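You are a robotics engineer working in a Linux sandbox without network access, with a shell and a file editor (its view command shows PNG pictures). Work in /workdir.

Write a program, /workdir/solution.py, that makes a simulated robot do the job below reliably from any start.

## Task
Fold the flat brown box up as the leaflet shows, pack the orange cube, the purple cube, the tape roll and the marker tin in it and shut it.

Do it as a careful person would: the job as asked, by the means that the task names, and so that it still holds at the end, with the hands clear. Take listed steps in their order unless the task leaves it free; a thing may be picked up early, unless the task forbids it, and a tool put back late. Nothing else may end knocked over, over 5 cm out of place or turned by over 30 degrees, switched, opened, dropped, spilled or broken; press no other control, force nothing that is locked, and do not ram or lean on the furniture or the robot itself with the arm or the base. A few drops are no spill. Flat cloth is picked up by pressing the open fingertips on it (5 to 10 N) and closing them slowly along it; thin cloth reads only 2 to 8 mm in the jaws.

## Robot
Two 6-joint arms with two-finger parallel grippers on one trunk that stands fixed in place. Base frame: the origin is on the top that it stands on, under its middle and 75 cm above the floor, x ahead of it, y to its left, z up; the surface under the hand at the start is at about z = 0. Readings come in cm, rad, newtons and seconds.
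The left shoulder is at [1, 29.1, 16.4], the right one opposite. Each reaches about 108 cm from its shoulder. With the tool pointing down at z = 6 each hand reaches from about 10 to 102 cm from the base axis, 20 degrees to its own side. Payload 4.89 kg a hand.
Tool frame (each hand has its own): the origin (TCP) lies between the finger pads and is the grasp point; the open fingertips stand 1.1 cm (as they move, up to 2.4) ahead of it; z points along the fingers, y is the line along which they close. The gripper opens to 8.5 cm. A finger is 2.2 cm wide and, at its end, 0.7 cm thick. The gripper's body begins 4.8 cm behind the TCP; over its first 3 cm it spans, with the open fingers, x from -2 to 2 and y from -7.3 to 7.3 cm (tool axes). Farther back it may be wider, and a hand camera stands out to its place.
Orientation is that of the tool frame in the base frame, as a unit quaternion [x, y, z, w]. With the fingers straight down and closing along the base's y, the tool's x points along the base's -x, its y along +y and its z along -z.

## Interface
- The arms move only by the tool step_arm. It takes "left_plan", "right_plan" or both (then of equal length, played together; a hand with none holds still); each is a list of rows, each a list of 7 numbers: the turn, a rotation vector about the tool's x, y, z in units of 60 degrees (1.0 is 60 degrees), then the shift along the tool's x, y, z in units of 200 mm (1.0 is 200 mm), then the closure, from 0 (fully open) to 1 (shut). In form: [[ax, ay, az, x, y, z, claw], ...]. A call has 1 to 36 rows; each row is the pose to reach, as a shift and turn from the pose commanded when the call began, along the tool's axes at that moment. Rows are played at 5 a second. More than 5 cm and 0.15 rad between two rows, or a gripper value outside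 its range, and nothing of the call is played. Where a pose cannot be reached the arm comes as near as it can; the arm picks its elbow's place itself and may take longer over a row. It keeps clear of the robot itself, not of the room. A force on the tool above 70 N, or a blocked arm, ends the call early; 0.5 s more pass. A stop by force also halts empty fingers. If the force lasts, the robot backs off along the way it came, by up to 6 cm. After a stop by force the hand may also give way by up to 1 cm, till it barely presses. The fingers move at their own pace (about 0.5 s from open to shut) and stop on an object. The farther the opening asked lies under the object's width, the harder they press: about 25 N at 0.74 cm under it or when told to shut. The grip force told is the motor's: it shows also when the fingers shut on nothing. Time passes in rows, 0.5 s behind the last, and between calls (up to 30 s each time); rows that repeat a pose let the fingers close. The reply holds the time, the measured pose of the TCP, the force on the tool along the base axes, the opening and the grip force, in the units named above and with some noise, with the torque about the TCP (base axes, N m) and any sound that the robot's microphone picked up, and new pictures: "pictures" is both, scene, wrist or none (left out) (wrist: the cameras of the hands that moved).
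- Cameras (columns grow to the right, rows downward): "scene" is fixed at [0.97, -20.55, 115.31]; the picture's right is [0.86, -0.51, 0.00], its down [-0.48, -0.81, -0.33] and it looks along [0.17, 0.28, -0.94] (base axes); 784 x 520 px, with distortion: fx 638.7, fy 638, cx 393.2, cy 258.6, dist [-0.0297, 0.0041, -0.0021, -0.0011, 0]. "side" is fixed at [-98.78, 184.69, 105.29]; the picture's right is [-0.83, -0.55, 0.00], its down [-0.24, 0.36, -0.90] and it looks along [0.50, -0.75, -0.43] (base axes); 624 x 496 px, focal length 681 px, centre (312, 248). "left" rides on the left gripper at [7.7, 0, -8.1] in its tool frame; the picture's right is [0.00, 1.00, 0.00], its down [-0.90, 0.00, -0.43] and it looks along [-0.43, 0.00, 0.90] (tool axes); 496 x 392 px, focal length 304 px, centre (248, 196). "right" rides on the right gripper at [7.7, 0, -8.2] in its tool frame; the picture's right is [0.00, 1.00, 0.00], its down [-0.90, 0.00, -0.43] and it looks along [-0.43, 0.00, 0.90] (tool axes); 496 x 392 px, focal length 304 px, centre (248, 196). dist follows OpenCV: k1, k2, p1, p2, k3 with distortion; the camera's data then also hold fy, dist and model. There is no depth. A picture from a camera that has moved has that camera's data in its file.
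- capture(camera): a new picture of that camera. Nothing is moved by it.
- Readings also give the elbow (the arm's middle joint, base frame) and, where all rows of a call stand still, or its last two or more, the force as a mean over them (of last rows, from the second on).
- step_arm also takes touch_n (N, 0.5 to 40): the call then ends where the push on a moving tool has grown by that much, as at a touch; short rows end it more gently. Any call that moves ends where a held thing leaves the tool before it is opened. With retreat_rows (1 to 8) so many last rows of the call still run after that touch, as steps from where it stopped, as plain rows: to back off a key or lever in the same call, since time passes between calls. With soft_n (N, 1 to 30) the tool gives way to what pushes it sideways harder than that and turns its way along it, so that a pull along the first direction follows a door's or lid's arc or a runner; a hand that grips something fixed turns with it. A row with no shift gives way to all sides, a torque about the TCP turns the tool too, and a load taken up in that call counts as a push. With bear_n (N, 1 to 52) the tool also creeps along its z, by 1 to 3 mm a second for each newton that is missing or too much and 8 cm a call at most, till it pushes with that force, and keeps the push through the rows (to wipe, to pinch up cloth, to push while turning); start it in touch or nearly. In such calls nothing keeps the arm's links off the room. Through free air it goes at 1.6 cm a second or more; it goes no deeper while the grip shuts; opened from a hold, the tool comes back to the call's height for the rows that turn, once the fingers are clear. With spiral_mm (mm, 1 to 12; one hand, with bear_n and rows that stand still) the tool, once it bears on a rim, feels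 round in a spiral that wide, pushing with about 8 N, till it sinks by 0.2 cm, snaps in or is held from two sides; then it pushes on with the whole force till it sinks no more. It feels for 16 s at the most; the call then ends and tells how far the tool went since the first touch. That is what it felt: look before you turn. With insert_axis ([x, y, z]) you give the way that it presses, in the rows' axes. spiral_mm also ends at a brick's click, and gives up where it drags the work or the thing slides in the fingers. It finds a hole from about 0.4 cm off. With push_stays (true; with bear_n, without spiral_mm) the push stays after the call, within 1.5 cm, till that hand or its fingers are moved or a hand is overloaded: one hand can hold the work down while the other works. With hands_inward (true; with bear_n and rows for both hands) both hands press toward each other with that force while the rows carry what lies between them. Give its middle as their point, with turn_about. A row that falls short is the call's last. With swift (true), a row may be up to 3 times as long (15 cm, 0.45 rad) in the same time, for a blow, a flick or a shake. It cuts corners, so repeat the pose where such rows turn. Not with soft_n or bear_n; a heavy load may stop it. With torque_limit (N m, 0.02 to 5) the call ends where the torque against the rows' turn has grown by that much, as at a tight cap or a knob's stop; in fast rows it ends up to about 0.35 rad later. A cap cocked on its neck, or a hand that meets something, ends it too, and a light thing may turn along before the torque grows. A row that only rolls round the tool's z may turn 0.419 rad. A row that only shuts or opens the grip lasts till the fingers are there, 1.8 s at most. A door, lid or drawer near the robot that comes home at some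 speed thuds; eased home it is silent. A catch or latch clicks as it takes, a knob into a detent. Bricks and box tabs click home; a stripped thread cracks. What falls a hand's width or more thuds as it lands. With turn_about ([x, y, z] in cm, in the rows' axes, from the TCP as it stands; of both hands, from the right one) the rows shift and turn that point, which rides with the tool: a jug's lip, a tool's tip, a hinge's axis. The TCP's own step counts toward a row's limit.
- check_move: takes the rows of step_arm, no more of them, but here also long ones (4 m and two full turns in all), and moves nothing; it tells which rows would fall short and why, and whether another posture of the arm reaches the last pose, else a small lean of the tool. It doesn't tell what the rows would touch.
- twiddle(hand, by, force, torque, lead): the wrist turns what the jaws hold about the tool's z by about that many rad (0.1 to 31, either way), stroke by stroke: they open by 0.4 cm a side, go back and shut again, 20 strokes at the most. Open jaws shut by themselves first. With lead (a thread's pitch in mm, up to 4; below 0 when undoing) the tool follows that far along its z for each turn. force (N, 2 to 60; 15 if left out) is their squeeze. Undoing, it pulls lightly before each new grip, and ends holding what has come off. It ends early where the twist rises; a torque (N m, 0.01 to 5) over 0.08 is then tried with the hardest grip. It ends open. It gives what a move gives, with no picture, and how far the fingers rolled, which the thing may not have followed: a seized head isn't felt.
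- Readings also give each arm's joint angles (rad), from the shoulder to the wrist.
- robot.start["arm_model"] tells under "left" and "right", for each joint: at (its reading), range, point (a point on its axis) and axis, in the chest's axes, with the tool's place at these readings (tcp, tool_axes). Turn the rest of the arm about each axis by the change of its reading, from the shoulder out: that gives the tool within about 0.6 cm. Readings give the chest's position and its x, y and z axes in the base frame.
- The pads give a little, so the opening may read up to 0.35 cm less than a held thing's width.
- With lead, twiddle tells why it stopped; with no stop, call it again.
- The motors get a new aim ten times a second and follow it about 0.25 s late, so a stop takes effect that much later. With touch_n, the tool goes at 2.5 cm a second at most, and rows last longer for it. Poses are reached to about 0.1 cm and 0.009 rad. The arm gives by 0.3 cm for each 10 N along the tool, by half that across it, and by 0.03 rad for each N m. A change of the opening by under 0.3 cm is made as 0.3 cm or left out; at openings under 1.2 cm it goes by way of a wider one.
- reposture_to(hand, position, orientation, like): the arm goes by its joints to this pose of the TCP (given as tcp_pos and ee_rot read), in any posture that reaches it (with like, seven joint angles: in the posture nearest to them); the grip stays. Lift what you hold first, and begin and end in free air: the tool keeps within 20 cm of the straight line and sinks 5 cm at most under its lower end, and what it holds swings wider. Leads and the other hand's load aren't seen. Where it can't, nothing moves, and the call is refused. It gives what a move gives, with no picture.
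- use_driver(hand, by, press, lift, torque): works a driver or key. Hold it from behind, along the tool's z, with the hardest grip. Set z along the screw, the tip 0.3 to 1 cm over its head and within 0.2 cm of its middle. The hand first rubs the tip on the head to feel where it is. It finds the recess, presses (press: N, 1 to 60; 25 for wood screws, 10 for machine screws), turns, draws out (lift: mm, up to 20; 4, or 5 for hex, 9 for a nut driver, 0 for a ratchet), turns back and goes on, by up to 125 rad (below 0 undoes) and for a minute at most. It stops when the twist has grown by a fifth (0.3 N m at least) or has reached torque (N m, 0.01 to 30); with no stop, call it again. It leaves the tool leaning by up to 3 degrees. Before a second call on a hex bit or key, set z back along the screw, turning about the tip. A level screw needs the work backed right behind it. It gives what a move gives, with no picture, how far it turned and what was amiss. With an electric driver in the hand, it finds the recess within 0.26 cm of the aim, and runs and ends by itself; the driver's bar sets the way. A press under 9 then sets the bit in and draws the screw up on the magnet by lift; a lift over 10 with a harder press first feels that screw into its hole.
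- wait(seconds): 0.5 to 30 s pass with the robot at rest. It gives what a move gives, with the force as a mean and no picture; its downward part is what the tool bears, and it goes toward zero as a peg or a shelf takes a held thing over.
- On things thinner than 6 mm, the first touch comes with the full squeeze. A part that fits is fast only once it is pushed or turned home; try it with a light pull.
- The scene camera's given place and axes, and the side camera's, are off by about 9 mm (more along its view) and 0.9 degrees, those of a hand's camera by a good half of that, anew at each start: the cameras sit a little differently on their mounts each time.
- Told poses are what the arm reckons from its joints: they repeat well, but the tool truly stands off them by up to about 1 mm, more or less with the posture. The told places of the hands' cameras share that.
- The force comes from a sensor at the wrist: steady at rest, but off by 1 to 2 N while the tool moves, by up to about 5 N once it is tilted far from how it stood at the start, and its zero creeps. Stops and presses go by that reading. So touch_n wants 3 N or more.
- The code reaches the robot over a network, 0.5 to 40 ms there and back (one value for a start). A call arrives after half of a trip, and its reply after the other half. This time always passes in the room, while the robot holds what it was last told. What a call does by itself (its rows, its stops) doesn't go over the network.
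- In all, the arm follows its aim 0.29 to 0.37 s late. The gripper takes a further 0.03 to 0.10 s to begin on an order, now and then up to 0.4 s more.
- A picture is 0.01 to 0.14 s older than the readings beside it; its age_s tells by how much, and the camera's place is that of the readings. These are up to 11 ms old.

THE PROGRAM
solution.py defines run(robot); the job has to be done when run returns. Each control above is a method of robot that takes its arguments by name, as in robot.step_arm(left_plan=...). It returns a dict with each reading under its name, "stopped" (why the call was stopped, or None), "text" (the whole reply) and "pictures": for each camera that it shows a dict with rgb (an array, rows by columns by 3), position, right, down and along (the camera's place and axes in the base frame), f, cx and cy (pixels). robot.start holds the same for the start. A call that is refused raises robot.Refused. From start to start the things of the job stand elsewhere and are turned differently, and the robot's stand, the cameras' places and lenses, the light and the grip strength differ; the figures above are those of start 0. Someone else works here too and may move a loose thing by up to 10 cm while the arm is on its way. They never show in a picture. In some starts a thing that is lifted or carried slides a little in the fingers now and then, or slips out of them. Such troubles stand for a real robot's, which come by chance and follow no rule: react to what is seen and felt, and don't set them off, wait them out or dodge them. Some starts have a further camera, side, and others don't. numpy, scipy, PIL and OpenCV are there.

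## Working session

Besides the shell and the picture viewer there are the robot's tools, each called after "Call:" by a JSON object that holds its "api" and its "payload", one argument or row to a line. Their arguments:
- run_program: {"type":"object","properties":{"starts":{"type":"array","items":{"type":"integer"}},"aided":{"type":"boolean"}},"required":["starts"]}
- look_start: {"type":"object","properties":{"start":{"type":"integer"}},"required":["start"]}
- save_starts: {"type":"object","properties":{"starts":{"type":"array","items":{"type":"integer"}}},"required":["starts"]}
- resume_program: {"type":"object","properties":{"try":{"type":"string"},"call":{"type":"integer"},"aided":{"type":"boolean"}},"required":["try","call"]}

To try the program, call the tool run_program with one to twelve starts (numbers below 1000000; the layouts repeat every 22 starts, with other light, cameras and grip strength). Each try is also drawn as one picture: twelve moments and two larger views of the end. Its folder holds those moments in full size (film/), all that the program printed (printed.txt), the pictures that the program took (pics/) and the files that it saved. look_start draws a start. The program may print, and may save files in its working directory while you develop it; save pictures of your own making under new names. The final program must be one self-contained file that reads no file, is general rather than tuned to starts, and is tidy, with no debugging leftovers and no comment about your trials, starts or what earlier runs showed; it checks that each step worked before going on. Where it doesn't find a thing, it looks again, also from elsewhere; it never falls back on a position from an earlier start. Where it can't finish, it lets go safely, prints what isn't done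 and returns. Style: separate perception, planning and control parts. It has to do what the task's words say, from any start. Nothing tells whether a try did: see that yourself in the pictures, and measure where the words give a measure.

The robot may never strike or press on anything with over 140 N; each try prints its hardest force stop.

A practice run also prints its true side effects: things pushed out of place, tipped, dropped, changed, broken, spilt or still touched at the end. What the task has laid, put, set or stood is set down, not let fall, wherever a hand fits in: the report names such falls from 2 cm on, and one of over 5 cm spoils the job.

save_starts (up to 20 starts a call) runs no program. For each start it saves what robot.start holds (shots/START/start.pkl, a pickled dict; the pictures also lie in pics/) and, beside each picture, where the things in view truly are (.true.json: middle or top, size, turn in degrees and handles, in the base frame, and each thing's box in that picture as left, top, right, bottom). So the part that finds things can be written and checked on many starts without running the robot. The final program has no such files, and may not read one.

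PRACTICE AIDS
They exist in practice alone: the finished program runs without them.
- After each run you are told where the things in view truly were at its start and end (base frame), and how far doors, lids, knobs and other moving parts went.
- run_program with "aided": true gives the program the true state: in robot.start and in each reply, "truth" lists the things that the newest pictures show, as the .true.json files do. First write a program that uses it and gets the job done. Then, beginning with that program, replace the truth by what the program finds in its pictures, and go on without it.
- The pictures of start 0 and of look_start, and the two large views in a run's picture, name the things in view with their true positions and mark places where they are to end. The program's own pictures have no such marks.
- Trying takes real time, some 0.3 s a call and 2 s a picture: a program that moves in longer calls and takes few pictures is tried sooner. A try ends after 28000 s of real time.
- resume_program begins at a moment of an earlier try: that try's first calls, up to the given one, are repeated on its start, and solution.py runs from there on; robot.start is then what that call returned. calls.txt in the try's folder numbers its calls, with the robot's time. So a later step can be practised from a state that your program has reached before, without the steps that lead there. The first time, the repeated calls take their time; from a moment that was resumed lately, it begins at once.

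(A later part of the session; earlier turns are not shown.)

Call:
{"api": "run_program", "payload": {
  "starts": [44,45,46,47,48,51,52,53,54,57,59,64],
  "aided": true
}}

```text
start 44: the program ran to its end; ended at 1436 s after 599 calls; force stops 0; side effects: none; picture: runs/107_start44/film.png
truly, at the start (base frame, cm): flat brown box middle [12.2, 22.0, 0.2], turned 17.0 degrees; orange cube middle [32.2, -18.1, 2.1], turned -85.0 degrees; flat brown box inside top [12.2, 22.1, 0.3], turned 17.0 degrees; purple cube middle [32.0, -27.5, 2.1], turned -97.0 degrees; tape roll middle [21.8, -17.8, 1.4], turned -92.0 degrees; marker tin middle [21.5, -27.2, 1.9], turned -92.0 degrees; tracker power switch middle [49.5, -55.0, 5.1], turned to -7.0 degrees (shut -7.0, open 7.0); log key middle [49.5, -60.0, 4.8], slid to -0.0 (shut 0.0, open 0.5); calibration key middle [49.5, -65.0, 4.8], slid to -0.0 (shut 0.0, open 0.5); test lamp switch middle [46.7, -41.1, 3.0], turned to 7.0 degrees (shut -7.0, open 7.0); record key middle [49.5, -70.0, 4.8], slid to -0.0 (shut 0.0, open 0.5); violet test lamp middle [48.6, -38.6, 4.2], turned 142.0 degrees; blue marker box middle [71.5, -47.0, 3.4], turned -102.0 degrees; flat box leaflet middle [50.2, 22.2, 13.3], turned -89.0 degrees; mailer box lid middle [79.0, 5.3, 7.5], turned to -0.0 degrees (shut 0.0, open 125.0); large mailer box middle [82.2, 5.2, 4.1], turned -91.0 degrees
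truly, at the end (base frame, cm): flat brown box middle [13.8, 16.1, 0.2], turned -100.0 degrees; orange cube middle [10.7, 20.4, 2.0], turned -55.0 degrees; flat brown box inside top [14.0, 16.1, 0.3], turned -100.0 degrees; purple cube middle [9.3, 13.1, 2.0], turned -55.0 degrees; tape roll middle [18.0, 19.4, 1.3], turned 179.0 degrees; marker tin middle [16.7, 11.4, 1.8], turned -26.0 degrees; flat brown box wall top middle [4.4, 17.8, 5.2], turned to 89.3 degrees (shut 90.0, open 0.0); flat brown box front wall middle [4.0, 17.9, 2.7], turned to 89.4 degrees (shut 90.0, open 0.0); flat brown box inner wall middle [4.7, 17.7, 2.7], turned to 89.9 degrees (shut 90.0, open 0.0); flat brown box lid flap middle [5.6, 17.6, 2.4], turned to 103.3 degrees (shut 90.0, open 0.0); flat brown box left front ear middle [5.5, 24.2, 2.7], turned to 89.6 degrees (shut 90.0, open 0.0); flat brown box right side middle [12.2, 6.9, 2.7], turned to 89.5 degrees (shut 90.0, open 0.0); flat brown box right lid wing middle [12.5, 7.2, 2.8], turned to 87.9 degrees (shut 90.0, open 0.0); flat brown box lid middle [14.3, 16.1, 4.8], turned to 91.8 degrees (shut 90.0, open 0.0); flat brown box left lid wing middle [15.6, 25.0, 2.8], turned to 88.8 degrees (shut 90.0, open 0.0); flat brown box left side middle [15.4, 25.4, 2.7], turned to 89.5 degrees (shut 90.0, open 0.0)
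truly, parts that move: tracker power switch turns from -7 (shut) to 7 (open) degrees: -7 at the start, -7 to -7 on the way, -7 at the end; log key slides from 0 (shut) to 5 (open) mm: -0 at the start, -0 to -0 on the way, -0 at the end; calibration key slides from 0 (shut) to 5 (open) mm: -0 at the start, -0 to -0 on the way, -0 at the end; test lamp switch turns from -7 (shut) to 7 (open) degrees: 7 at the start, 7 to 7 on the way, 7 at the end; record key slides from 0 (shut) to 5 (open) mm: -0 at the start, -0 to -0 on the way, -0 at the end; mailer box lid turns from 0 (shut) to 125 (open) degrees: -0 at the start, -0 to -0 on the way, -0 at the end; flat brown box right side turns from 90 (shut) to 0 (open) degrees: 0 at the start, 0 to 144.2 on the way, 89.5 at the end; flat brown box right front ear turns from 90 (shut) to 0 (open) degrees: -0 at the start, -22.2 to 144.8 on the way, 89.6 at the end
RETRY the right hand's move ended early (stopped in row 5 (right hand): the held thing left the tool; the commanded pose is now the measured one)
RETRY the box does not come to a place with room to work
The box is folded, packed and shut.
later {'flap': 103.3, 'Rside': 89.5, 'Rwing': 87.9, 'lid': 91.8, 'Lwing': 88.8}
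later {'flap': 103.3, 'Rside': 89.5, 'Rwing': 87.9, 'lid': 91.8, 'Lwing': 88.8}
real 1982.9204638004303

start 45: the program ran to its end; ended at 1309 s after 506 calls; force stops 0; side effects: none; picture: runs/107_start45/film.png
truly, at the start (base frame, cm): flat brown box middle [15.1, 22.5, 0.2], turned 17.0 degrees; orange cube middle [14.8, -15.2, 2.1], turned 10.0 degrees; flat brown box inside top [15.0, 22.6, 0.3], turned 17.0 degrees; purple cube middle [24.2, -14.8, 2.1], turned -2.0 degrees; tape roll middle [15.2, -25.7, 1.4], turned 3.0 degrees; marker tin middle [24.6, -25.2, 1.9], turned 3.0 degrees; flat box leaflet middle [44.9, 27.0, 13.3], turned -84.0 degrees; violet test lamp middle [48.6, -38.6, 4.2], turned 142.0 degrees; test lamp switch middle [46.7, -41.1, 3.0], turned to 7.0 degrees (shut -7.0, open 7.0); tracker power switch middle [49.5, -55.0, 5.1], turned to -7.0 degrees (shut -7.0, open 7.0); log key middle [49.5, -60.0, 4.8], slid to -0.0 (shut 0.0, open 0.5); blue marker box middle [71.5, -47.0, 3.4], turned -102.0 degrees; mailer box lid middle [79.0, 5.3, 7.5], turned to -0.0 degrees (shut 0.0, open 125.0); flat brown box right front ear middle [30.2, 14.1, 0.2], turned to -0.0 degrees (shut 90.0, open 0.0); flat brown box right side middle [26.5, 26.0, 0.2], turned to 0.0 degrees (shut 90.0, open 0.0); large mailer box middle [82.2, 5.2, 4.1], turned -91.0 degrees
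truly, at the end (base frame, cm): flat brown box middle [20.1, 8.0, 0.2], turned 40.0 degrees; orange cube middle [19.4, 2.8, 2.0], turned 85.0 degrees; flat brown box inside top [20.0, 8.2, 0.3], turned 40.0 degrees; marker tin middle [20.5, 13.2, 1.8], turned -124.0 degrees; flat brown box wall top middle [26.3, 0.7, 5.2], turned to 86.9 degrees (shut 90.0, open 0.0); flat brown box left front ear middle [21.3, -3.5, 2.7], turned to 89.6 degrees (shut 90.0, open 0.0); flat brown box front wall middle [26.5, 0.4, 2.7], turned to 89.4 degrees (shut 90.0, open 0.0); flat brown box inner wall middle [26.0, 1.0, 2.7], turned to 92.2 degrees (shut 90.0, open 0.0); flat brown box lid flap middle [25.5, 1.6, 2.4], turned to 103.3 degrees (shut 90.0, open 0.0); flat brown box left side middle [12.9, 2.0, 2.7], turned to 89.5 degrees (shut 90.0, open 0.0); flat brown box left lid wing middle [13.0, 2.4, 2.8], turned to 87.9 degrees (shut 90.0, open 0.0); flat brown box lid middle [19.8, 8.4, 4.8], turned to 91.8 degrees (shut 90.0, open 0.0); goods tray middle [19.7, -20.5, 0.7], turned 3.0 degrees; flat brown box right lid wing middle [26.9, 14.0, 2.8], turned to 88.8 degrees (shut 90.0, open 0.0); flat brown box right side middle [27.3, 14.1, 2.7], turned to 89.5 degrees (shut 90.0, open 0.0); flat brown box left back ear middle [8.9, 11.2, 2.7], turned to 89.9 degrees (shut 90.0, open 0.0)
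truly, parts that move: test lamp switch turns from -7 (shut) to 7 (open) degrees: 7 at the start, 7 to 7 on the way, 7 at the end; tracker power switch turns from -7 (shut) to 7 (open) degrees: -7 at the start, -7 to -7 on the way, -7 at the end; log key slides from 0 (shut) to 5 (open) mm: -0 at the start, -0 to -0 on the way, -0 at the end; mailer box lid turns from 0 (shut) to 125 (open) degrees: -0 at the start, -0 to -0 on the way, -0 at the end; flat brown box right front ear turns from 90 (shut) to 0 (open) degrees: -0 at the start, -20.6 to 144.1 on the way, 89.6 at the end; flat brown box right side turns from 90 (shut) to 0 (open) degrees: 0 at the start, 0 to 143.6 on the way, 89.5 at the end; flat brown box right back ear turns from 90 (shut) to 0 (open) degrees: 0 at the start, -20.5 to 143.3 on the way, 86.1 at the end; flat brown box right lid wing turns from 90 (shut) to 0 (open) degrees: 0 at the start, 0 to 148.7 on the way, 88.8 at the end
RETRY the left arm has no free way to step aside
   KEY 460 the left forearm leant on something, up to 9 N 
The box is folded, packed and shut.
later {'flap': 103.3, 'Lside': 89.5, 'Lwing': 87.9, 'lid': 91.8}
later {'flap': 103.3, 'Lside': 89.5, 'Lwing': 87.9, 'lid': 91.8}
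real 1984.3383393287659

start 46: the program ran to its end; ended at 1168 s after 481 calls; force stops 0; side effects: none; picture: runs/107_start46/film.png
truly, at the start (base frame, cm): flat brown box middle [14.1, 17.9, 0.2], turned -15.0 degrees; orange cube middle [26.4, -25.9, 2.1], turned -161.0 degrees; flat brown box inside top [14.2, 18.1, 0.3], turned -15.0 degrees; purple cube middle [17.2, -27.8, 2.1], turned -173.0 degrees; tape roll middle [24.3, -15.6, 1.4], turned -168.0 degrees; marker tin middle [15.1, -17.5, 1.9], turned -168.0 degrees; flat box leaflet middle [51.9, 18.4, 13.3], turned -81.0 degrees; tracker power switch middle [49.5, -55.0, 5.1], turned to -7.0 degrees (shut -7.0, open 7.0); test lamp switch middle [46.7, -41.1, 3.0], turned to 7.0 degrees (shut -7.0, open 7.0); violet test lamp middle [48.6, -38.6, 4.2], turned 142.0 degrees; log key middle [49.5, -60.0, 4.8], slid to -0.0 (shut 0.0, open 0.5); mailer box lid middle [79.0, 5.3, 7.5], turned to -0.0 degrees (shut 0.0, open 125.0); calibration key middle [49.5, -65.0, 4.8], slid to -0.0 (shut 0.0, open 0.5); blue marker box middle [71.5, -47.0, 3.4], turned -102.0 degrees; record key middle [49.5, -70.0, 4.8], slid to -0.0 (shut 0.0, open 0.5); large mailer box middle [82.2, 5.2, 4.1], turned -91.0 degrees
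truly, at the end (base frame, cm): flat brown box middle [27.1, 9.1, 0.2], turned 50.0 degrees; orange cube middle [21.9, 8.5, 2.0], turned -85.0 degrees; flat brown box inside top [27.0, 9.2, 0.3], turned 50.0 degrees; purple cube middle [27.6, 4.0, 2.0], turned 170.0 degrees; tape roll middle [26.8, 14.3, 1.3], turned -133.0 degrees; marker tin middle [32.5, 9.6, 1.8], turned 124.0 degrees; flat brown box wall top middle [34.4, 2.9, 5.2], turned to 89.8 degrees (shut 90.0, open 0.0); flat brown box left front ear middle [30.2, -2.1, 2.7], turned to 89.6 degrees (shut 90.0, open 0.0); flat brown box front wall middle [34.7, 2.7, 2.7], turned to 89.4 degrees (shut 90.0, open 0.0); flat brown box inner wall middle [34.1, 3.1, 2.7], turned to 89.4 degrees (shut 90.0, open 0.0); flat brown box lid flap middle [33.5, 3.7, 2.4], turned to 103.3 degrees (shut 90.0, open 0.0); flat brown box left side middle [21.0, 1.9, 2.7], turned to 89.5 degrees (shut 90.0, open 0.0); flat brown box left lid wing middle [21.1, 2.4, 2.8], turned to 87.9 degrees (shut 90.0, open 0.0); flat brown box lid middle [26.7, 9.4, 4.8], turned to 91.8 degrees (shut 90.0, open 0.0); flat brown box right lid wing middle [32.8, 16.1, 2.8], turned to 88.8 degrees (shut 90.0, open 0.0); flat brown box right side middle [33.2, 16.3, 2.7], turned to 89.5 degrees (shut 90.0, open 0.0)
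truly, parts that move: tracker power switch turns from -7 (shut) to 7 (open) degrees: -7 at the start, -7 to -7 on the way, -7 at the end; test lamp switch turns from -7 (shut) to 7 (open) degrees: 7 at the start, 7 to 7 on the way, 7 at the end; log key slides from 0 (shut) to 5 (open) mm: -0 at the start, -0 to -0 on the way, -0 at the end; mailer box lid turns from 0 (shut) to 125 (open) degrees: -0 at the start, -0 to -0 on the way, -0 at the end; calibration key slides from 0 (shut) to 5 (open) mm: -0 at the start, -0 to -0 on the way, -0 at the end; record key slides from 0 (shut) to 5 (open) mm: -0 at the start, -0 to -0 on the way, -0 at the end; flat brown box right back ear turns from 90 (shut) to 0 (open) degrees: 0 at the start, -19.8 to 149.2 on the way, 85.5 at the end; flat brown box right side turns from 90 (shut) to 0 (open) degrees: 0 at the start, 0 to 143.3 on the way, 89.5 at the end
RETRY the purple cube is not between the fingers
The box is folded, packed and shut.
later {'flap': 103.3, 'Lside': 89.5, 'Lwing': 87.9, 'lid': 91.8, 'Rwing': 88.8}
later {'flap': 103.3, 'Lside': 89.5, 'Lwing': 87.9, 'lid': 91.8, 'Rwing': 88.8}
real 1640.5231864452362

start 47: the program ran to its end; ended at 1244 s after 478 calls; force stops 0; side effects: none; picture: runs/107_start47/film.png
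truly, at the start (base frame, cm): flat brown box middle [7.5, -21.3, 0.2], turned 28.0 degrees; orange cube middle [9.4, -75.4, 2.1], turned -179.0 degrees; flat brown box inside top [7.4, -21.1, 0.3], turned 28.0 degrees; purple cube middle [0.1, -74.4, 2.1], turned 169.0 degrees; tape roll middle [10.6, -65.0, 1.4], turned 174.0 degrees; marker tin middle [1.3, -63.9, 1.9], turned 174.0 degrees; small white box middle [48.1, 10.1, 3.4], turned -90.0 degrees; flat box leaflet middle [40.3, -17.3, 13.3], turned -96.0 degrees; violet test lamp middle [43.6, -83.6, 4.2], turned 142.0 degrees; test lamp switch middle [41.7, -86.1, 3.0], turned to 7.0 degrees (shut -7.0, open 7.0)
truly, at the end (base frame, cm): flat brown box middle [18.3, -10.0, 0.2], turned -4.0 degrees; orange cube middle [14.3, -13.4, 2.0], turned -123.0 degrees; flat brown box inside top [18.3, -9.8, 0.3], turned -4.0 degrees; purple cube middle [21.8, -13.9, 2.0], turned -124.0 degrees; tape roll middle [22.0, -6.8, 1.3], turned 72.0 degrees; marker tin middle [14.7, -6.3, 1.8], turned -79.0 degrees; flat brown box wall top middle [17.7, -19.6, 5.2], turned to 87.9 degrees (shut 90.0, open 0.0); flat brown box front wall middle [17.6, -19.9, 2.7], turned to 89.4 degrees (shut 90.0, open 0.0); flat brown box inner wall middle [17.7, -19.2, 2.7], turned to 91.3 degrees (shut 90.0, open 0.0); flat brown box lid flap middle [17.7, -18.3, 2.4], turned to 103.3 degrees (shut 90.0, open 0.0); flat brown box right side middle [27.7, -10.6, 2.7], turned to 89.5 degrees (shut 90.0, open 0.0); flat brown box right lid wing middle [27.3, -10.4, 2.8], turned to 87.9 degrees (shut 90.0, open 0.0); flat brown box lid middle [18.3, -9.5, 4.8], turned to 91.8 degrees (shut 90.0, open 0.0); flat box leaflet middle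 [40.3, -17.3, 13.3], turned -96.0 degrees; flat brown box left lid wing middle [9.3, -9.2, 2.8], turned to 88.6 degrees (shut 90.0, open 0.0); flat brown box left side middle [8.9, -9.4, 2.7], turned to 89.5 degrees (shut 90.0, open 0.0)
truly, parts that move: test lamp switch turns from -7 (shut) to 7 (open) degrees: 7 at the start, 7 to 7 on the way, 7 at the end; table scale tare button slides from 0 (shut) to 2 (open) mm: -0 at the start, -0 to -0 on the way, -0 at the end; flat brown box right front ear turns from 90 (shut) to 0 (open) degrees: -0 at the start, -26 to 142.8 on the way, 89.6 at the end; flat brown box right side turns from 90 (shut) to 0 (open) degrees: 0 at the start, 0 to 145.5 on the way, 89.5 at the end; flat brown box inner wall turns from 90 (shut) to 0 (open) degrees: 0 at the start, -4.7 to 122.6 on the way, 91.3 at the end; flat brown box front wall turns from 90 (shut) to 0 (open) degrees: -0 at the start, -0.1 to 91.2 on the way, 89.4 at the end; flat brown box wall top turns from 90 (shut) to 0 (open) degrees: -0 at the start, -0 to 92.3 on the way, 87.9 at the end; flat brown box left front ear turns from 90 (shut) to 0 (open) degrees: -0 at the start, -16.2 to 145.9 on the way, 89.6 at the end
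The box is folded, packed and shut.
later {'flap': 103.3, 'Rside': 89.5, 'Rwing': 87.9, 'lid': 91.8}
later {'flap': 103.3, 'Rside': 89.5, 'Rwing': 87.9, 'lid': 91.8}
real 1902.864914894104

start 48: the program ran to its end; ended at 1341 s after 536 calls; force stops 0; side effects: none; picture: runs/107_start48/film.png
truly, at the start (base frame, cm): flat brown box middle [14.8, 20.1, 0.2], turned 6.0 degrees; orange cube middle [22.8, -24.4, 2.1], turned 152.0 degrees; flat brown box inside top [14.8, 20.3, 0.3], turned 6.0 degrees; purple cube middle [15.1, -19.0, 2.1], turned 140.0 degrees; tape roll middle [28.8, -15.8, 1.4], turned 145.0 degrees; marker tin middle [21.1, -10.4, 1.9], turned 145.0 degrees; flat box leaflet middle [45.1, 23.4, 13.3], turned -87.0 degrees; violet test lamp middle [48.6, -38.6, 4.2], turned 142.0 degrees; test lamp switch middle [46.7, -41.1, 3.0], turned to 7.0 degrees (shut -7.0, open 7.0); blue marker box middle [71.5, -47.0, 3.4], turned -102.0 degrees; mailer box lid middle [79.0, 5.3, 7.5], turned to -0.0 degrees (shut 0.0, open 125.0); tracker power switch middle [49.5, -55.0, 5.1], turned to -7.0 degrees (shut -7.0, open 7.0); large mailer box middle [82.2, 5.2, 4.1], turned -91.0 degrees; flat brown box right front ear middle [27.9, 8.9, 0.2], turned to -0.0 degrees (shut 90.0, open 0.0)
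truly, at the end (base frame, cm): flat brown box middle [13.0, 17.1, 0.2], turned -100.0 degrees; orange cube middle [9.7, 21.2, 2.0], turned 21.0 degrees; flat brown box inside top [13.1, 17.0, 0.3], turned -100.0 degrees; purple cube middle [8.6, 13.9, 2.0], turned 126.0 degrees; tape roll middle [16.1, 12.8, 1.3], turned -87.0 degrees; marker tin middle [17.4, 20.4, 1.8], turned 5.0 degrees; flat brown box lid flap middle [33.7, 13.5, 20.3], turned to 103.9 degrees (shut 90.0, open 0.0); flat brown box left lid wing middle [31.1, 23.1, 12.9], turned to 88.9 degrees (shut 90.0, open 0.0); flat brown box lid middle [31.1, 14.0, 11.6], turned to 20.0 degrees (shut 90.0, open 0.0); flat brown box right lid wing middle [28.0, 4.7, 12.8], turned to 69.8 degrees (shut 90.0, open 0.0); flat brown box left back ear middle [23.7, 22.0, 2.7], turned to 85.3 degrees (shut 90.0, open 0.0); flat brown box right back ear middle [21.5, 8.9, 2.7], turned to 85.6 degrees (shut 90.0, open 0.0); flat brown box back wall middle [24.6, 15.1, 1.8], turned to 40.4 degrees (shut 90.0, open 0.0); flat brown box wall top middle [3.5, 18.7, 5.2], turned to 90.1 degrees (shut 90.0, open 0.0); flat brown box left side middle [14.6, 26.4, 2.7], turned to 89.2 degrees (shut 90.0, open 0.0); flat brown box right side middle [11.4, 7.8, 2.7], turned to 89.4 degrees (shut 90.0, open 0.0)
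truly, parts that move: test lamp switch turns from -7 (shut) to 7 (open) degrees: 7 at the start, 7 to 7 on the way, 7 at the end; mailer box lid turns from 0 (shut) to 125 (open) degrees: -0 at the start, -0 to -0 on the way, -0 at the end; tracker power switch turns from -7 (shut) to 7 (open) degrees: -7 at the start, -7 to -7 on the way, -7 at the end; flat brown box right front ear turns from 90 (shut) to 0 (open) degrees: -0 at the start, -21.7 to 143.3 on the way, 89.6 at the end; flat brown box right back ear turns from 90 (shut) to 0 (open) degrees: 0 at the start, -21.7 to 148.7 on the way, 85.6 at the end; flat brown box right side turns from 90 (shut) to 0 (open) degrees: 0 at the start, 0 to 144 on the way, 89.4 at the end; flat brown box right lid wing turns from 90 (shut) to 0 (open) degrees: 0 at the start, 0 to 120.3 on the way, 69.8 at the end; flat brown box lid turns from 90 (shut) to 0 (open) degrees: 0 at the start, -4 to 117.4 on the way, 20 at the end
RETRY the box does not come to a place with room to work
RETRY there is no place with room for the shut
RETRY there is no place with room for the shut
RETRY there is no place with room for the shut
Stopped, because shut: there is no place with room for the shut. Not done: shut the box
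later {'flap': 103.9, 'Lwing': 88.9, 'lid': 20.0, 'Rwing': 69.8, 'back': 40.4, 'Lside': 89.2, 'Rside': 89.4}
later {'flap': 103.9, 'Lwing': 88.9, 'lid': 20.0, 'Rwing': 69.8, 'back': 40.4, 'Lside': 89.2, 'Rside': 89.4}
real 1907.9483470916748

start 51: the program ran to its end; ended at 1313 s after 513 calls; force stops 0; side effects: none; picture: runs/107_start51/film.png
truly, at the start (base frame, cm): flat brown box middle [8.7, -21.5, 0.2], turned -16.0 degrees; orange cube middle [5.0, -70.9, 2.1], turned 72.0 degrees; flat brown box inside top [8.7, -21.3, 0.3], turned -16.0 degrees; purple cube middle [9.0, -62.4, 2.1], turned 60.0 degrees; tape roll middle [14.5, -75.4, 1.4], turned 65.0 degrees; marker tin middle [18.5, -66.9, 1.9], turned 65.0 degrees; flat box leaflet middle [44.6, -21.9, 13.3], turned -71.0 degrees; small white box middle [48.1, 10.1, 3.4], turned -90.0 degrees; goods tray middle [11.9, -69.0, 0.7], turned 65.0 degrees; flat brown box right lid wing middle [26.1, -0.9, 0.2], turned to 0.0 degrees (shut 90.0, open 0.0); flat brown box right back ear middle [23.6, -13.0, 0.2], turned to 0.0 degrees (shut 90.0, open 0.0); test lamp switch middle [41.7, -86.1, 3.0], turned to 7.0 degrees (shut -7.0, open 7.0); flat brown box lid middle [15.6, 1.9, 0.2], turned to 0.0 degrees (shut 90.0, open 0.0); flat brown box lid flap middle [18.8, 12.9, 0.2], turned to 0.0 degrees (shut 90.0, open 0.0); violet test lamp middle [43.6, -83.6, 4.2], turned 142.0 degrees; flat brown box right side middle [20.1, -24.8, 0.2], turned to 0.0 degrees (shut 90.0, open 0.0)
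truly, at the end (base frame, cm): flat brown box middle [16.8, -9.9, 0.2], turned 1.0 degrees; orange cube middle [12.8, -6.3, 2.0], turned 31.0 degrees; flat brown box inside top [16.8, -9.7, 0.3], turned 1.0 degrees; purple cube middle [13.0, -13.6, 2.0], turned -104.0 degrees; tape roll middle [20.4, -6.0, 1.3], turned 0.0 degrees; marker tin middle [20.8, -13.5, 1.8], turned -13.0 degrees; flat brown box wall top middle [17.0, -19.5, 5.2], turned to 84.7 degrees (shut 90.0, open 0.0); flat brown box right front ear middle [23.4, -19.4, 2.7], turned to 89.6 degrees (shut 90.0, open 0.0); flat brown box front wall middle [17.0, -19.8, 2.7], turned to 89.5 degrees (shut 90.0, open 0.0); flat brown box inner wall middle [16.9, -19.1, 2.8], turned to 94.5 degrees (shut 90.0, open 0.0); flat brown box lid flap middle [16.9, -18.3, 2.4], turned to 103.3 degrees (shut 90.0, open 0.0); flat brown box left front ear middle [10.5, -19.6, 2.7], turned to 89.6 degrees (shut 90.0, open 0.0); flat brown box right side middle [26.2, -9.7, 2.7], turned to 89.5 degrees (shut 90.0, open 0.0); flat brown box right lid wing middle [25.8, -9.5, 2.8], turned to 87.9 degrees (shut 90.0, open 0.0); flat brown box lid middle [16.8, -9.4, 4.8], turned to 91.8 degrees (shut 90.0, open 0.0); flat box leaflet middle [44.6, -21.9, 13.3], turned -71.0 degrees
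truly, parts that move: flat brown box right lid wing turns from 90 (shut) to 0 (open) degrees: 0 at the start, 0 to 127 on the way, 87.9 at the end; flat brown box right back ear turns from 90 (shut) to 0 (open) degrees: 0 at the start, -18.5 to 147.6 on the way, 89.9 at the end; test lamp switch turns from -7 (shut) to 7 (open) degrees: 7 at the start, 7 to 7 on the way, 7 at the end; flat brown box lid turns from 90 (shut) to 0 (open) degrees: 0 at the start, -4.7 to 117.9 on the way, 91.8 at the end; flat brown box lid flap turns from 90 (shut) to 0 (open) degrees: 0 at the start, -0.4 to 172 on the way, 103.3 at the end; flat brown box right side turns from 90 (shut) to 0 (open) degrees: 0 at the start, 0 to 142.8 on the way, 89.5 at the end; table scale tare button slides from 0 (shut) to 2 (open) mm: -0 at the start, -0 to -0 on the way, -0 at the end; flat brown box right front ear turns from 90 (shut) to 0 (open) degrees: -0 at the start, -19.7 to 145.1 on the way, 89.6 at the end
The box is folded, packed and shut.
later {'flap': 103.3, 'Rside': 89.5, 'Rwing': 87.9, 'lid': 91.8}
later {'flap': 103.3, 'Rside': 89.5, 'Rwing': 87.9, 'lid': 91.8}
real 1940.3391466140747

start 52: the program ran to its end; ended at 1160 s after 479 calls; force stops 0; side effects: none; picture: runs/107_start52/film.png
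truly, at the start (base frame, cm): flat brown box middle [10.9, 21.5, 0.2], turned -23.0 degrees; orange cube middle [1.5, -16.3, 2.1], turned 23.0 degrees; flat brown box inside top [11.0, 21.6, 0.3], turned -23.0 degrees; purple cube middle [10.6, -13.7, 2.1], turned 11.0 degrees; tape roll middle [4.4, -26.4, 1.4], turned 16.0 degrees; marker tin middle [13.5, -23.8, 1.9], turned 16.0 degrees; flat box leaflet middle [47.3, 18.7, 13.3], turned -84.0 degrees; violet test lamp middle [43.6, -38.6, 4.2], turned 142.0 degrees; test lamp switch middle [41.7, -41.1, 3.0], turned to 7.0 degrees (shut -7.0, open 7.0); mailer box lid middle [74.0, 5.3, 7.5], turned to -0.0 degrees (shut 0.0, open 125.0); blue marker box middle [66.5, -47.0, 3.4], turned -102.0 degrees; tracker power switch middle [44.5, -55.0, 5.1], turned to -7.0 degrees (shut -7.0, open 7.0); large mailer box middle [77.2, 5.2, 4.1], turned -91.0 degrees
truly, at the end (base frame, cm): flat brown box middle [29.6, -12.2, 0.2], turned 17.0 degrees; flat brown box inside top [29.5, -12.1, 0.3], turned 17.0 degrees; tape roll middle [25.1, -9.8, 1.3], turned -58.0 degrees; marker tin middle [32.3, -7.6, 1.8], turned 94.0 degrees; flat brown box wall top middle [32.4, -21.4, 5.2], turned to 88.1 degrees (shut 90.0, open 0.0); flat brown box left front ear middle [26.1, -23.3, 2.7], turned to 89.6 degrees (shut 90.0, open 0.0); flat brown box front wall middle [32.5, -21.7, 2.7], turned to 89.4 degrees (shut 90.0, open 0.0); flat brown box inner wall middle [32.3, -21.0, 2.7], turned to 91.0 degrees (shut 90.0, open 0.0); flat brown box lid flap middle [32.0, -20.2, 2.4], turned to 103.3 degrees (shut 90.0, open 0.0); flat brown box lid middle [29.4, -11.8, 4.8], turned to 91.8 degrees (shut 90.0, open 0.0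); flat brown box left side middle [20.6, -15.0, 2.7], turned to 89.5 degrees (shut 90.0, open 0.0); flat brown box left lid wing middle [20.9, -14.6, 2.8], turned to 87.9 degrees (shut 90.0, open 0.0); test lamp switch middle [41.7, -41.1, 3.0], turned to 7.0 degrees (shut -7.0, open 7.0); violet test lamp middle [43.6, -38.6, 4.2], turned 142.0 degrees; flat brown box right lid wing middle [38.1, -9.4, 2.8], turned to 88.9 degrees (shut 90.0, open 0.0); flat brown box right side middle [38.6, -9.5, 2.7], turned to 89.5 degrees (shut 90.0, open 0.0)
truly, parts that move: test lamp switch turns from -7 (shut) to 7 (open) degrees: 7 at the start, 7 to 7 on the way, 7 at the end; mailer box lid turns from 0 (shut) to 125 (open) degrees: -0 at the start, -0 to -0 on the way, -0 at the end; tracker power switch turns from -7 (shut) to 7 (open) degrees: -7 at the start, -7 to -7 on the way, -7 at the end; flat brown box right back ear turns from 90 (shut) to 0 (open) degrees: 0 at the start, -23 to 146.6 on the way, 85.7 at the end; flat brown box right side turns from 90 (shut) to 0 (open) degrees: 0 at the start, 0 to 144.5 on the way, 89.5 at the end; flat brown box right lid wing turns from 90 (shut) to 0 (open) degrees: 0 at the start, 0 to 148.8 on the way, 88.9 at the end; flat brown box back wall turns from 90 (shut) to 0 (open) degrees: -0 at the start, -1.2 to 90.5 on the way, 90.5 at the end; flat brown box lid flap turns from 90 (shut) to 0 (open) degrees: 0 at the start, 0 to 172 on the way, 103.3 at the end
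The box is folded, packed and shut.
later {'flap': 103.3, 'lid': 91.8, 'Lside': 89.5, 'Lwing': 87.9}
later {'flap': 103.3, 'lid': 91.8, 'Lside': 89.5, 'Lwing': 87.9}
real 1723.23979139328

start 53: the program ran to its end; ended at 1237 s after 472 calls; force stops 0; side effects: none; picture: runs/107_start53/film.png
truly, at the start (base frame, cm): flat brown box middle [10.7, 21.8, 0.2], turned -11.0 degrees; orange cube middle [-0.6, -24.9, 2.1], turned 85.0 degrees; flat brown box inside top [10.7, 22.0, 0.3], turned -11.0 degrees; purple cube middle [1.3, -15.7, 2.1], turned 73.0 degrees; tape roll middle [9.7, -27.0, 1.4], turned 78.0 degrees; marker tin middle [11.6, -17.8, 1.9], turned 78.0 degrees; tracker power switch middle [44.5, -60.0, 5.1], turned to -7.0 degrees (shut -7.0, open 7.0); flat box leaflet middle [40.9, 11.4, 13.3], turned -97.0 degrees; test lamp switch middle [41.7, -46.1, 3.0], turned to 7.0 degrees (shut -7.0, open 7.0); log key middle [44.5, -65.0, 4.8], slid to -0.0 (shut 0.0, open 0.5); mailer box lid middle [74.0, 0.3, 7.5], turned to -0.0 degrees (shut 0.0, open 125.0); violet test lamp middle [43.6, -43.6, 4.2], turned 142.0 degrees; calibration key middle [44.5, -70.0, 4.8], slid to -0.0 (shut 0.0, open 0.5); blue marker box middle [66.5, -52.0, 3.4], turned -102.0 degrees; record key middle [44.5, -75.0, 4.8], slid to -0.0 (shut 0.0, open 0.5); large mailer box middle [77.2, 0.2, 4.1], turned -91.0 degrees
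truly, at the end (base frame, cm): flat brown box middle [14.0, 12.1, 0.2], turned -30.0 degrees; orange cube middle [8.8, 11.2, 2.0], turned -1.0 degrees; flat brown box inside top [14.1, 12.3, 0.3], turned -30.0 degrees; purple cube middle [15.4, 7.2, 2.0], turned -165.0 degrees; tape roll middle [19.2, 13.5, 1.3], turned -17.0 degrees; marker tin middle [12.5, 17.4, 1.8], turned -108.0 degrees; flat brown box lid flap middle [25.5, 31.8, 19.3], turned to 103.9 degrees (shut 90.0, open 0.0); flat brown box right lid wing middle [30.8, 23.0, 12.3], turned to 88.8 degrees (shut 90.0, open 0.0); flat brown box wall top middle [9.2, 3.8, 5.2], turned to 85.4 degrees (shut 90.0, open 0.0); flat brown box lid middle [23.7, 28.8, 10.9], turned to 16.5 degrees (shut 90.0, open 0.0); flat brown box left lid wing middle [14.3, 33.1, 12.0], turned to 48.4 degrees (shut 90.0, open 0.0); flat box leaflet middle [40.9, 11.4, 13.3], turned -97.0 degrees; flat brown box inner wall middle [9.4, 4.1, 2.7], turned to 93.8 degrees (shut 90.0, open 0.0); flat brown box right side middle [22.2, 7.4, 2.7], turned to 89.0 degrees (shut 90.0, open 0.0); flat brown box front wall middle [9.0, 3.5, 2.7], turned to 89.4 degrees (shut 90.0, open 0.0); flat brown box right front ear middle [14.8, 0.5, 2.7], turned to 89.6 degrees (shut 90.0, open 0.0)
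truly, parts that move: tracker power switch turns from -7 (shut) to 7 (open) degrees: -7 at the start, -7 to -7 on the way, -7 at the end; test lamp switch turns from -7 (shut) to 7 (open) degrees: 7 at the start, 7 to 7 on the way, 7 at the end; log key slides from 0 (shut) to 5 (open) mm: -0 at the start, -0 to -0 on the way, -0 at the end; mailer box lid turns from 0 (shut) to 125 (open) degrees: -0 at the start, -0 to -0 on the way, -0 at the end; calibration key slides from 0 (shut) to 5 (open) mm: -0 at the start, -0 to -0 on the way, -0 at the end; record key slides from 0 (shut) to 5 (open) mm: -0 at the start, -0 to -0 on the way, -0 at the end; flat brown box right side turns from 90 (shut) to 0 (open) degrees: 0 at the start, 0 to 143.4 on the way, 89 at the end; flat brown box right back ear turns from 90 (shut) to 0 (open) degrees: 0 at the start, -20.1 to 143.1 on the way, 84.8 at the end
RETRY the left arm has no free way to step aside
RETRY the left arm has no free way to step aside
RETRY the left arm has no free way to step aside
RETRY the left arm has no free way to step aside
Stopped, because shut: the left arm has no free way to step aside. Not done: shut the box
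later {'flap': 103.9, 'Rwing': 88.8, 'lid': 16.5, 'Lwing': 48.4, 'Rside': 89.0}
later {'flap': 103.9, 'Rwing': 88.8, 'lid': 16.5, 'Lwing': 48.4, 'Rside': 89.0}
real 1750.9835970401764

start 54: the program ran to its end; ended at 1258 s after 505 calls; force stops 0; side effects: none; picture: runs/107_start54/film.png
truly, at the start (base frame, cm): flat brown box middle [13.9, 23.5, 0.2], turned 14.0 degrees; orange cube middle [30.3, -19.7, 2.1], turned -104.0 degrees; flat brown box inside top [13.9, 23.7, 0.3], turned 14.0 degrees; purple cube middle [27.0, -28.5, 2.1], turned -116.0 degrees; tape roll middle [20.5, -16.0, 1.4], turned -111.0 degrees; marker tin middle [17.2, -24.8, 1.9], turned -111.0 degrees; violet test lamp middle [48.6, -38.6, 4.2], turned 142.0 degrees; test lamp switch middle [46.7, -41.1, 3.0], turned to 7.0 degrees (shut -7.0, open 7.0); flat box leaflet middle [47.7, 15.4, 13.3], turned -93.0 degrees; tracker power switch middle [49.5, -55.0, 5.1], turned to -7.0 degrees (shut -7.0, open 7.0); blue marker box middle [71.5, -47.0, 3.4], turned -102.0 degrees; log key middle [49.5, -60.0, 4.8], slid to -0.0 (shut 0.0, open 0.5); mailer box lid middle [79.0, 5.3, 7.5], turned to -0.0 degrees (shut 0.0, open 125.0); goods tray middle [23.5, -22.2, 0.7], turned -111.0 degrees; calibration key middle [49.5, -65.0, 4.8], slid to -0.0 (shut 0.0, open 0.5); large mailer box middle [82.2, 5.2, 4.1], turned -91.0 degrees
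truly, at the end (base frame, cm): flat brown box middle [24.2, 20.0, 0.2], turned 85.0 degrees; orange cube middle [27.5, 16.0, 2.0], turned -65.0 degrees; flat brown box inside top [24.1, 20.0, 0.3], turned 85.0 degrees; purple cube middle [28.2, 23.4, 2.0], turned -66.0 degrees; tape roll middle [20.9, 23.9, 1.3], turned -18.0 degrees; marker tin middle [20.0, 16.3, 1.8], turned -109.0 degrees; flat brown box left lid wing middle [0.1, 12.8, 6.0], turned to 75.1 degrees (shut 90.0, open 0.0); flat brown box lid flap middle [-7.0, 23.0, 9.0], turned to 103.8 degrees (shut 90.0, open 0.0); flat brown box lid middle [0.6, 22.3, 4.1], turned to 12.3 degrees (shut 90.0, open 0.0); flat brown box right lid wing middle [1.8, 31.2, 6.0], turned to 88.6 degrees (shut 90.0, open 0.0); flat brown box left back ear middle [13.7, 14.3, 2.7], turned to 82.7 degrees (shut 90.0, open 0.0); flat brown box back wall middle [11.9, 21.2, 0.5], turned to 7.8 degrees (shut 90.0, open 0.0); flat brown box wall top middle [33.8, 19.1, 5.2], turned to 87.7 degrees (shut 90.0, open 0.0); flat brown box right back ear middle [15.0, 27.6, 2.7], turned to 82.3 degrees (shut 90.0, open 0.0); flat brown box left side middle [23.3, 10.6, 2.7], turned to 89.1 degrees (shut 90.0, open 0.0); flat brown box right side middle [25.1, 29.4, 2.7], turned to 89.4 degrees (shut 90.0, open 0.0)
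truly, parts that move: test lamp switch turns from -7 (shut) to 7 (open) degrees: 7 at the start, 7 to 7 on the way, 7 at the end; tracker power switch turns from -7 (shut) to 7 (open) degrees: -7 at the start, -7 to -7 on the way, -7 at the end; log key slides from 0 (shut) to 5 (open) mm: -0 at the start, -0 to -0 on the way, -0 at the end; mailer box lid turns from 0 (shut) to 125 (open) degrees: -0 at the start, -0 to -0 on the way, -0 at the end; calibration key slides from 0 (shut) to 5 (open) mm: -0 at the start, -0 to -0 on the way, -0 at the end; record key slides from 0 (shut) to 5 (open) mm: -0 at the start, -0 to -0 on the way, -0 at the end; flat brown box right side turns from 90 (shut) to 0 (open) degrees: 0 at the start, 0 to 144.2 on the way, 89.4 at the end; flat brown box right front ear turns from 90 (shut) to 0 (open) degrees: -0 at the start, -22.3 to 147.3 on the way, 89.6 at the end
   KEY 443 the left forearm leant on something, up to 22 N 
RETRY the lid is caught
RETRY the lid is caught
RETRY the lid is caught
RETRY the lid is caught
Stopped, because shut: the lid is caught. Not done: shut the box
later {'Lwing': 75.1, 'flap': 103.8, 'lid': 12.3, 'Rwing': 88.6, 'back': 7.8, 'Lside': 89.1, 'Rside': 89.4}
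later {'Lwing': 75.1, 'flap': 103.8, 'lid': 12.3, 'Rwing': 88.6, 'back': 7.8, 'Lside': 89.1, 'Rside': 89.4}
real 1754.2558331489563

start 57: the program ran to its end; ended at 1248 s after 513 calls; force stops 0; side effects: none; picture: runs/107_start57/film.png
truly, at the start (base frame, cm): flat brown box middle [11.4, 20.6, 0.2], turned 10.0 degrees; orange cube middle [13.1, -25.5, 2.1], turned 102.0 degrees; flat brown box inside top [11.3, 20.8, 0.3], turned 10.0 degrees; purple cube middle [12.3, -16.1, 2.1], turned 90.0 degrees; tape roll middle [23.6, -24.6, 1.4], turned 95.0 degrees; marker tin middle [22.8, -15.2, 1.9], turned 95.0 degrees; flat box leaflet middle [46.7, 19.4, 13.3], turned -86.0 degrees; mailer box lid middle [74.0, 0.3, 7.5], turned to -0.0 degrees (shut 0.0, open 125.0); large mailer box middle [77.2, 0.2, 4.1], turned -91.0 degrees; violet test lamp middle [43.6, -43.6, 4.2], turned 142.0 degrees; test lamp switch middle [41.7, -46.1, 3.0], turned to 7.0 degrees (shut -7.0, open 7.0); blue marker box middle [66.5, -52.0, 3.4], turned -102.0 degrees; tracker power switch middle [44.5, -60.0, 5.1], turned to -7.0 degrees (shut -7.0, open 7.0); small white box middle [48.1, 50.1, 3.4], turned -90.0 degrees; goods tray middle [18.2, -20.3, 0.7], turned 95.0 degrees; flat brown box right front ear middle [25.3, 10.4, 0.2], turned to -0.0 degrees (shut 90.0, open 0.0)
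truly, at the end (base frame, cm): flat brown box middle [23.1, 9.0, 0.2], turned 44.0 degrees; orange cube middle [17.7, 9.1, 2.0], turned 45.0 degrees; flat brown box inside top [23.0, 9.1, 0.3], turned 44.0 degrees; purple cube middle [22.9, 4.1, 2.0], turned -91.0 degrees; tape roll middle [28.3, 8.9, 1.3], turned 60.0 degrees; marker tin middle [23.3, 14.6, 1.8], turned -120.0 degrees; flat brown box wall top middle [29.7, 2.1, 5.2], turned to 88.6 degrees (shut 90.0, open 0.0); flat brown box left front ear middle [25.1, -2.4, 2.7], turned to 89.6 degrees (shut 90.0, open 0.0); flat brown box front wall middle [30.0, 1.8, 2.7], turned to 89.4 degrees (shut 90.0, open 0.0); flat brown box inner wall middle [29.5, 2.4, 2.7], turned to 90.6 degrees (shut 90.0, open 0.0); flat brown box lid flap middle [28.9, 3.0, 2.4], turned to 103.3 degrees (shut 90.0, open 0.0); flat brown box right front ear middle [34.4, 6.6, 2.7], turned to 89.6 degrees (shut 90.0, open 0.0); flat brown box left side middle [16.3, 2.4, 2.7], turned to 89.5 degrees (shut 90.0, open 0.0); flat brown box left lid wing middle [16.4, 2.9, 2.8], turned to 87.9 degrees (shut 90.0, open 0.0); flat brown box lid middle [22.8, 9.3, 4.8], turned to 91.8 degrees (shut 90.0, open 0.0); goods tray middle [18.2, -20.3, 0.7], turned 95.0 degrees
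truly, parts that move: mailer box lid turns from 0 (shut) to 125 (open) degrees: -0 at the start, -0 to -0 on the way, -0 at the end; test lamp switch turns from -7 (shut) to 7 (open) degrees: 7 at the start, 7 to 7 on the way, 7 at the end; tracker power switch turns from -7 (shut) to 7 (open) degrees: -7 at the start, -7 to -7 on the way, -7 at the end; flat brown box right front ear turns from 90 (shut) to 0 (open) degrees: -0 at the start, -17.3 to 147.2 on the way, 89.6 at the end; flat brown box right side turns from 90 (shut) to 0 (open) degrees: 0 at the start, 0 to 142.4 on the way, 89.5 at the end; flat brown box right back ear turns from 90 (shut) to 0 (open) degrees: 0 at the start, -17.3 to 149.4 on the way, 85.1 at the end; flat brown box right lid wing turns from 90 (shut) to 0 (open) degrees: 0 at the start, 0 to 148.7 on the way, 88.8 at the end; table scale tare button slides from 0 (shut) to 2 (open) mm: -0 at the start, -0 to -0 on the way, -0 at the end
   KEY 442 the left forearm leant on something, up to 6 N 
RETRY the lid is caught
   KEY 467 the left forearm leant on something, up to 9 N 
The box is folded, packed and shut.
later {'flap': 103.3, 'Lside': 89.5, 'Lwing': 87.9, 'lid': 91.8}
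later {'flap': 103.3, 'Lside': 89.5, 'Lwing': 87.9, 'lid': 91.8}
real 1742.5921051502228

start 59: the program ran to its end; ended at 4 s after 2 calls; force stops 0; side effects: none; picture: runs/107_start59/film.png
truly, at the start (base frame, cm): flat brown box middle [11.8, 20.0, 0.2], turned 13.0 degrees; orange cube middle [17.8, -19.5, 2.1], turned 16.0 degrees; flat brown box inside top [11.7, 20.2, 0.3], turned 13.0 degrees; purple cube middle [27.1, -18.0, 2.1], turned 4.0 degrees; tape roll middle [19.4, -29.9, 1.4], turned 9.0 degrees; marker tin middle [28.7, -28.4, 1.9], turned 9.0 degrees; blue marker box middle [66.5, -47.0, 3.4], turned -102.0 degrees; tracker power switch middle [44.5, -55.0, 5.1], turned to -7.0 degrees (shut -7.0, open 7.0); log key middle [44.5, -60.0, 4.8], slid to -0.0 (shut 0.0, open 0.5); mailer box lid middle [74.0, 5.3, 7.5], turned to -0.0 degrees (shut 0.0, open 125.0); calibration key middle [44.5, -65.0, 4.8], slid to -0.0 (shut 0.0, open 0.5); flat box leaflet middle [41.2, 19.2, 13.3], turned -104.0 degrees; large mailer box middle [77.2, 5.2, 4.1], turned -91.0 degrees; violet test lamp middle [43.6, -38.6, 4.2], turned 142.0 degrees; flat brown box right front ear middle [26.1, 10.4, 0.2], turned to -0.0 degrees (shut 90.0, open 0.0)
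truly, at the end (base frame, cm): flat brown box middle [11.8, 20.0, 0.2], turned 13.0 degrees; orange cube middle [17.8, -19.5, 2.1], turned 16.0 degrees; flat brown box inside top [11.7, 20.2, 0.3], turned 13.0 degrees; purple cube middle [27.1, -18.0, 2.1], turned 4.0 degrees; tape roll middle [19.4, -29.9, 1.4], turned 9.0 degrees; marker tin middle [28.7, -28.4, 1.9], turned 9.0 degrees; tracker power switch middle [44.5, -55.0, 5.1], turned to -7.0 degrees (shut -7.0, open 7.0); blue marker box middle [66.5, -47.0, 3.4], turned -102.0 degrees; log key middle [44.5, -60.0, 4.8], slid to -0.0 (shut 0.0, open 0.5); calibration key middle [44.5, -65.0, 4.8], slid to -0.0 (shut 0.0, open 0.5); record key middle [44.5, -70.0, 4.8], slid to -0.0 (shut 0.0, open 0.5); violet test lamp middle [43.6, -38.6, 4.2], turned 142.0 degrees; mailer box lid middle [74.0, 5.3, 7.5], turned to -0.0 degrees (shut 0.0, open 125.0); flat box leaflet middle [41.2, 19.2, 13.3], turned -104.0 degrees
truly, parts that move: tracker power switch turns from -7 (shut) to 7 (open) degrees: -7 at the start, -7 to -7 on the way, -7 at the end; log key slides from 0 (shut) to 5 (open) mm: -0 at the start, -0 to -0 on the way, -0 at the end; mailer box lid turns from 0 (shut) to 125 (open) degrees: -0 at the start, -0 to -0 on the way, -0 at the end; calibration key slides from 0 (shut) to 5 (open) mm: -0 at the start, -0 to -0 on the way, -0 at the end; flat brown box right front ear turns from 90 (shut) to 0 (open) degrees: -0 at the start, -0 to -0 on the way, -0 at the end; record key slides from 0 (shut) to 5 (open) mm: -0 at the start, -0 to -0 on the way, -0 at the end
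   KEY 2 the right forearm leant on something, up to 116 N 
Stopped, because the right hand's move ended early (stopped in row 5 (right hand): the arm was blocked (forearm on something outside); the commanded p find the things; fold the box's walls; fold its lid; pack the goods; shut the box
real 2.6971938610076904

start 64: the program ran to its end; ended at 1244 s after 516 calls; force stops 0; side effects: none; picture: runs/107_start64/film.png
truly, at the start (base frame, cm): flat brown box middle [9.6, -21.9, 0.2], turned -11.0 degrees; orange cube middle [11.1, -65.2, 2.1], turned -94.0 degrees; flat brown box inside top [9.6, -21.7, 0.3], turned -11.0 degrees; purple cube middle [9.4, -74.5, 2.1], turned -106.0 degrees; tape roll middle [0.8, -63.3, 1.4], turned -101.0 degrees; marker tin middle [-0.9, -72.5, 1.9], turned -101.0 degrees; small white box middle [48.1, 10.1, 3.4], turned -90.0 degrees; test lamp switch middle [41.7, -86.1, 3.0], turned to 7.0 degrees (shut -7.0, open 7.0); flat box leaflet middle [48.9, -23.6, 13.3], turned -95.0 degrees; violet test lamp middle [43.6, -83.6, 4.2], turned 142.0 degrees; flat brown box right lid wing middle [25.1, 0.2, 0.2], turned to 0.0 degrees (shut 90.0, open 0.0); tracker power switch middle [44.5, -100.0, 5.1], turned to -7.0 degrees (shut -7.0, open 7.0); goods tray middle [4.8, -68.8, 0.7], turned -101.0 degrees; flat brown box right back ear middle [23.6, -12.0, 0.2], turned to 0.0 degrees (shut 90.0, open 0.0); log key middle [44.5, -105.0, 4.8], slid to -0.0 (shut 0.0, open 0.5); flat brown box lid middle [14.3, 2.0, 0.2], turned to 0.0 degrees (shut 90.0, open 0.0)
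truly, at the end (base frame, cm): flat brown box middle [19.9, -11.1, 0.2], turned 6.0 degrees; orange cube middle [16.6, -14.9, 2.0], turned 50.0 degrees; flat brown box inside top [19.9, -10.9, 0.3], turned 6.0 degrees; purple cube middle [24.2, -14.2, 2.0], turned -129.0 degrees; tape roll middle [15.9, -7.7, 1.3], turned -70.0 degrees; marker tin middle [23.5, -7.0, 1.8], turned -99.0 degrees; flat brown box right front ear middle [27.4, -20.0, 2.7], turned to 89.6 degrees (shut 90.0, open 0.0); flat brown box wall top middle [20.9, -20.7, 5.1], turned to 91.2 degrees (shut 90.0, open 0.0); flat brown box front wall middle [20.9, -21.0, 2.7], turned to 89.4 degrees (shut 90.0, open 0.0); flat brown box inner wall middle [20.9, -20.3, 2.7], turned to 88.0 degrees (shut 90.0, open 0.0); flat brown box lid flap middle [20.8, -19.4, 2.4], turned to 103.3 degrees (shut 90.0, open 0.0); flat brown box left front ear middle [14.4, -21.3, 2.7], turned to 89.6 degrees (shut 90.0, open 0.0); flat brown box right side middle [29.3, -10.1, 2.7], turned to 89.6 degrees (shut 90.0, open 0.0); flat brown box right lid wing middle [28.9, -10.0, 2.8], turned to 87.9 degrees (shut 90.0, open 0.0); flat brown box lid middle [19.9, -10.6, 4.8], turned to 91.8 degrees (shut 90.0, open 0.0); flat box leaflet middle [48.9, -23.6, 13.3], turned -95.0 degrees
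truly, parts that move: test lamp switch turns from -7 (shut) to 7 (open) degrees: 7 at the start, 7 to 7 on the way, 7 at the end; flat brown box right lid wing turns from 90 (shut) to 0 (open) degrees: 0 at the start, -0.4 to 128.8 on the way, 87.9 at the end; tracker power switch turns from -7 (shut) to 7 (open) degrees: -7 at the start, -7 to -7 on the way, -7 at the end; flat brown box right back ear turns from 90 (shut) to 0 (open) degrees: 0 at the start, -20 to 145.9 on the way, 90 at the end; log key slides from 0 (shut) to 5 (open) mm: -0 at the start, -0 to -0 on the way, -0 at the end; flat brown box lid turns from 90 (shut) to 0 (open) degrees: 0 at the start, -5.2 to 115 on the way, 91.8 at the end; table scale tare button slides from 0 (shut) to 2 (open) mm: -0 at the start, -0 to -0 on the way, -0 at the end; flat brown box lid flap turns from 90 (shut) to 0 (open) degrees: 0 at the start, -0.1 to 172 on the way, 103.3 at the end
The box is folded, packed and shut.
later {'flap': 103.3, 'Rside': 89.6, 'Rwing': 87.9, 'lid': 91.8}
later {'flap': 103.3, 'Rside': 89.6, 'Rwing': 87.9, 'lid': 91.8}
real 1830.746556520462
```

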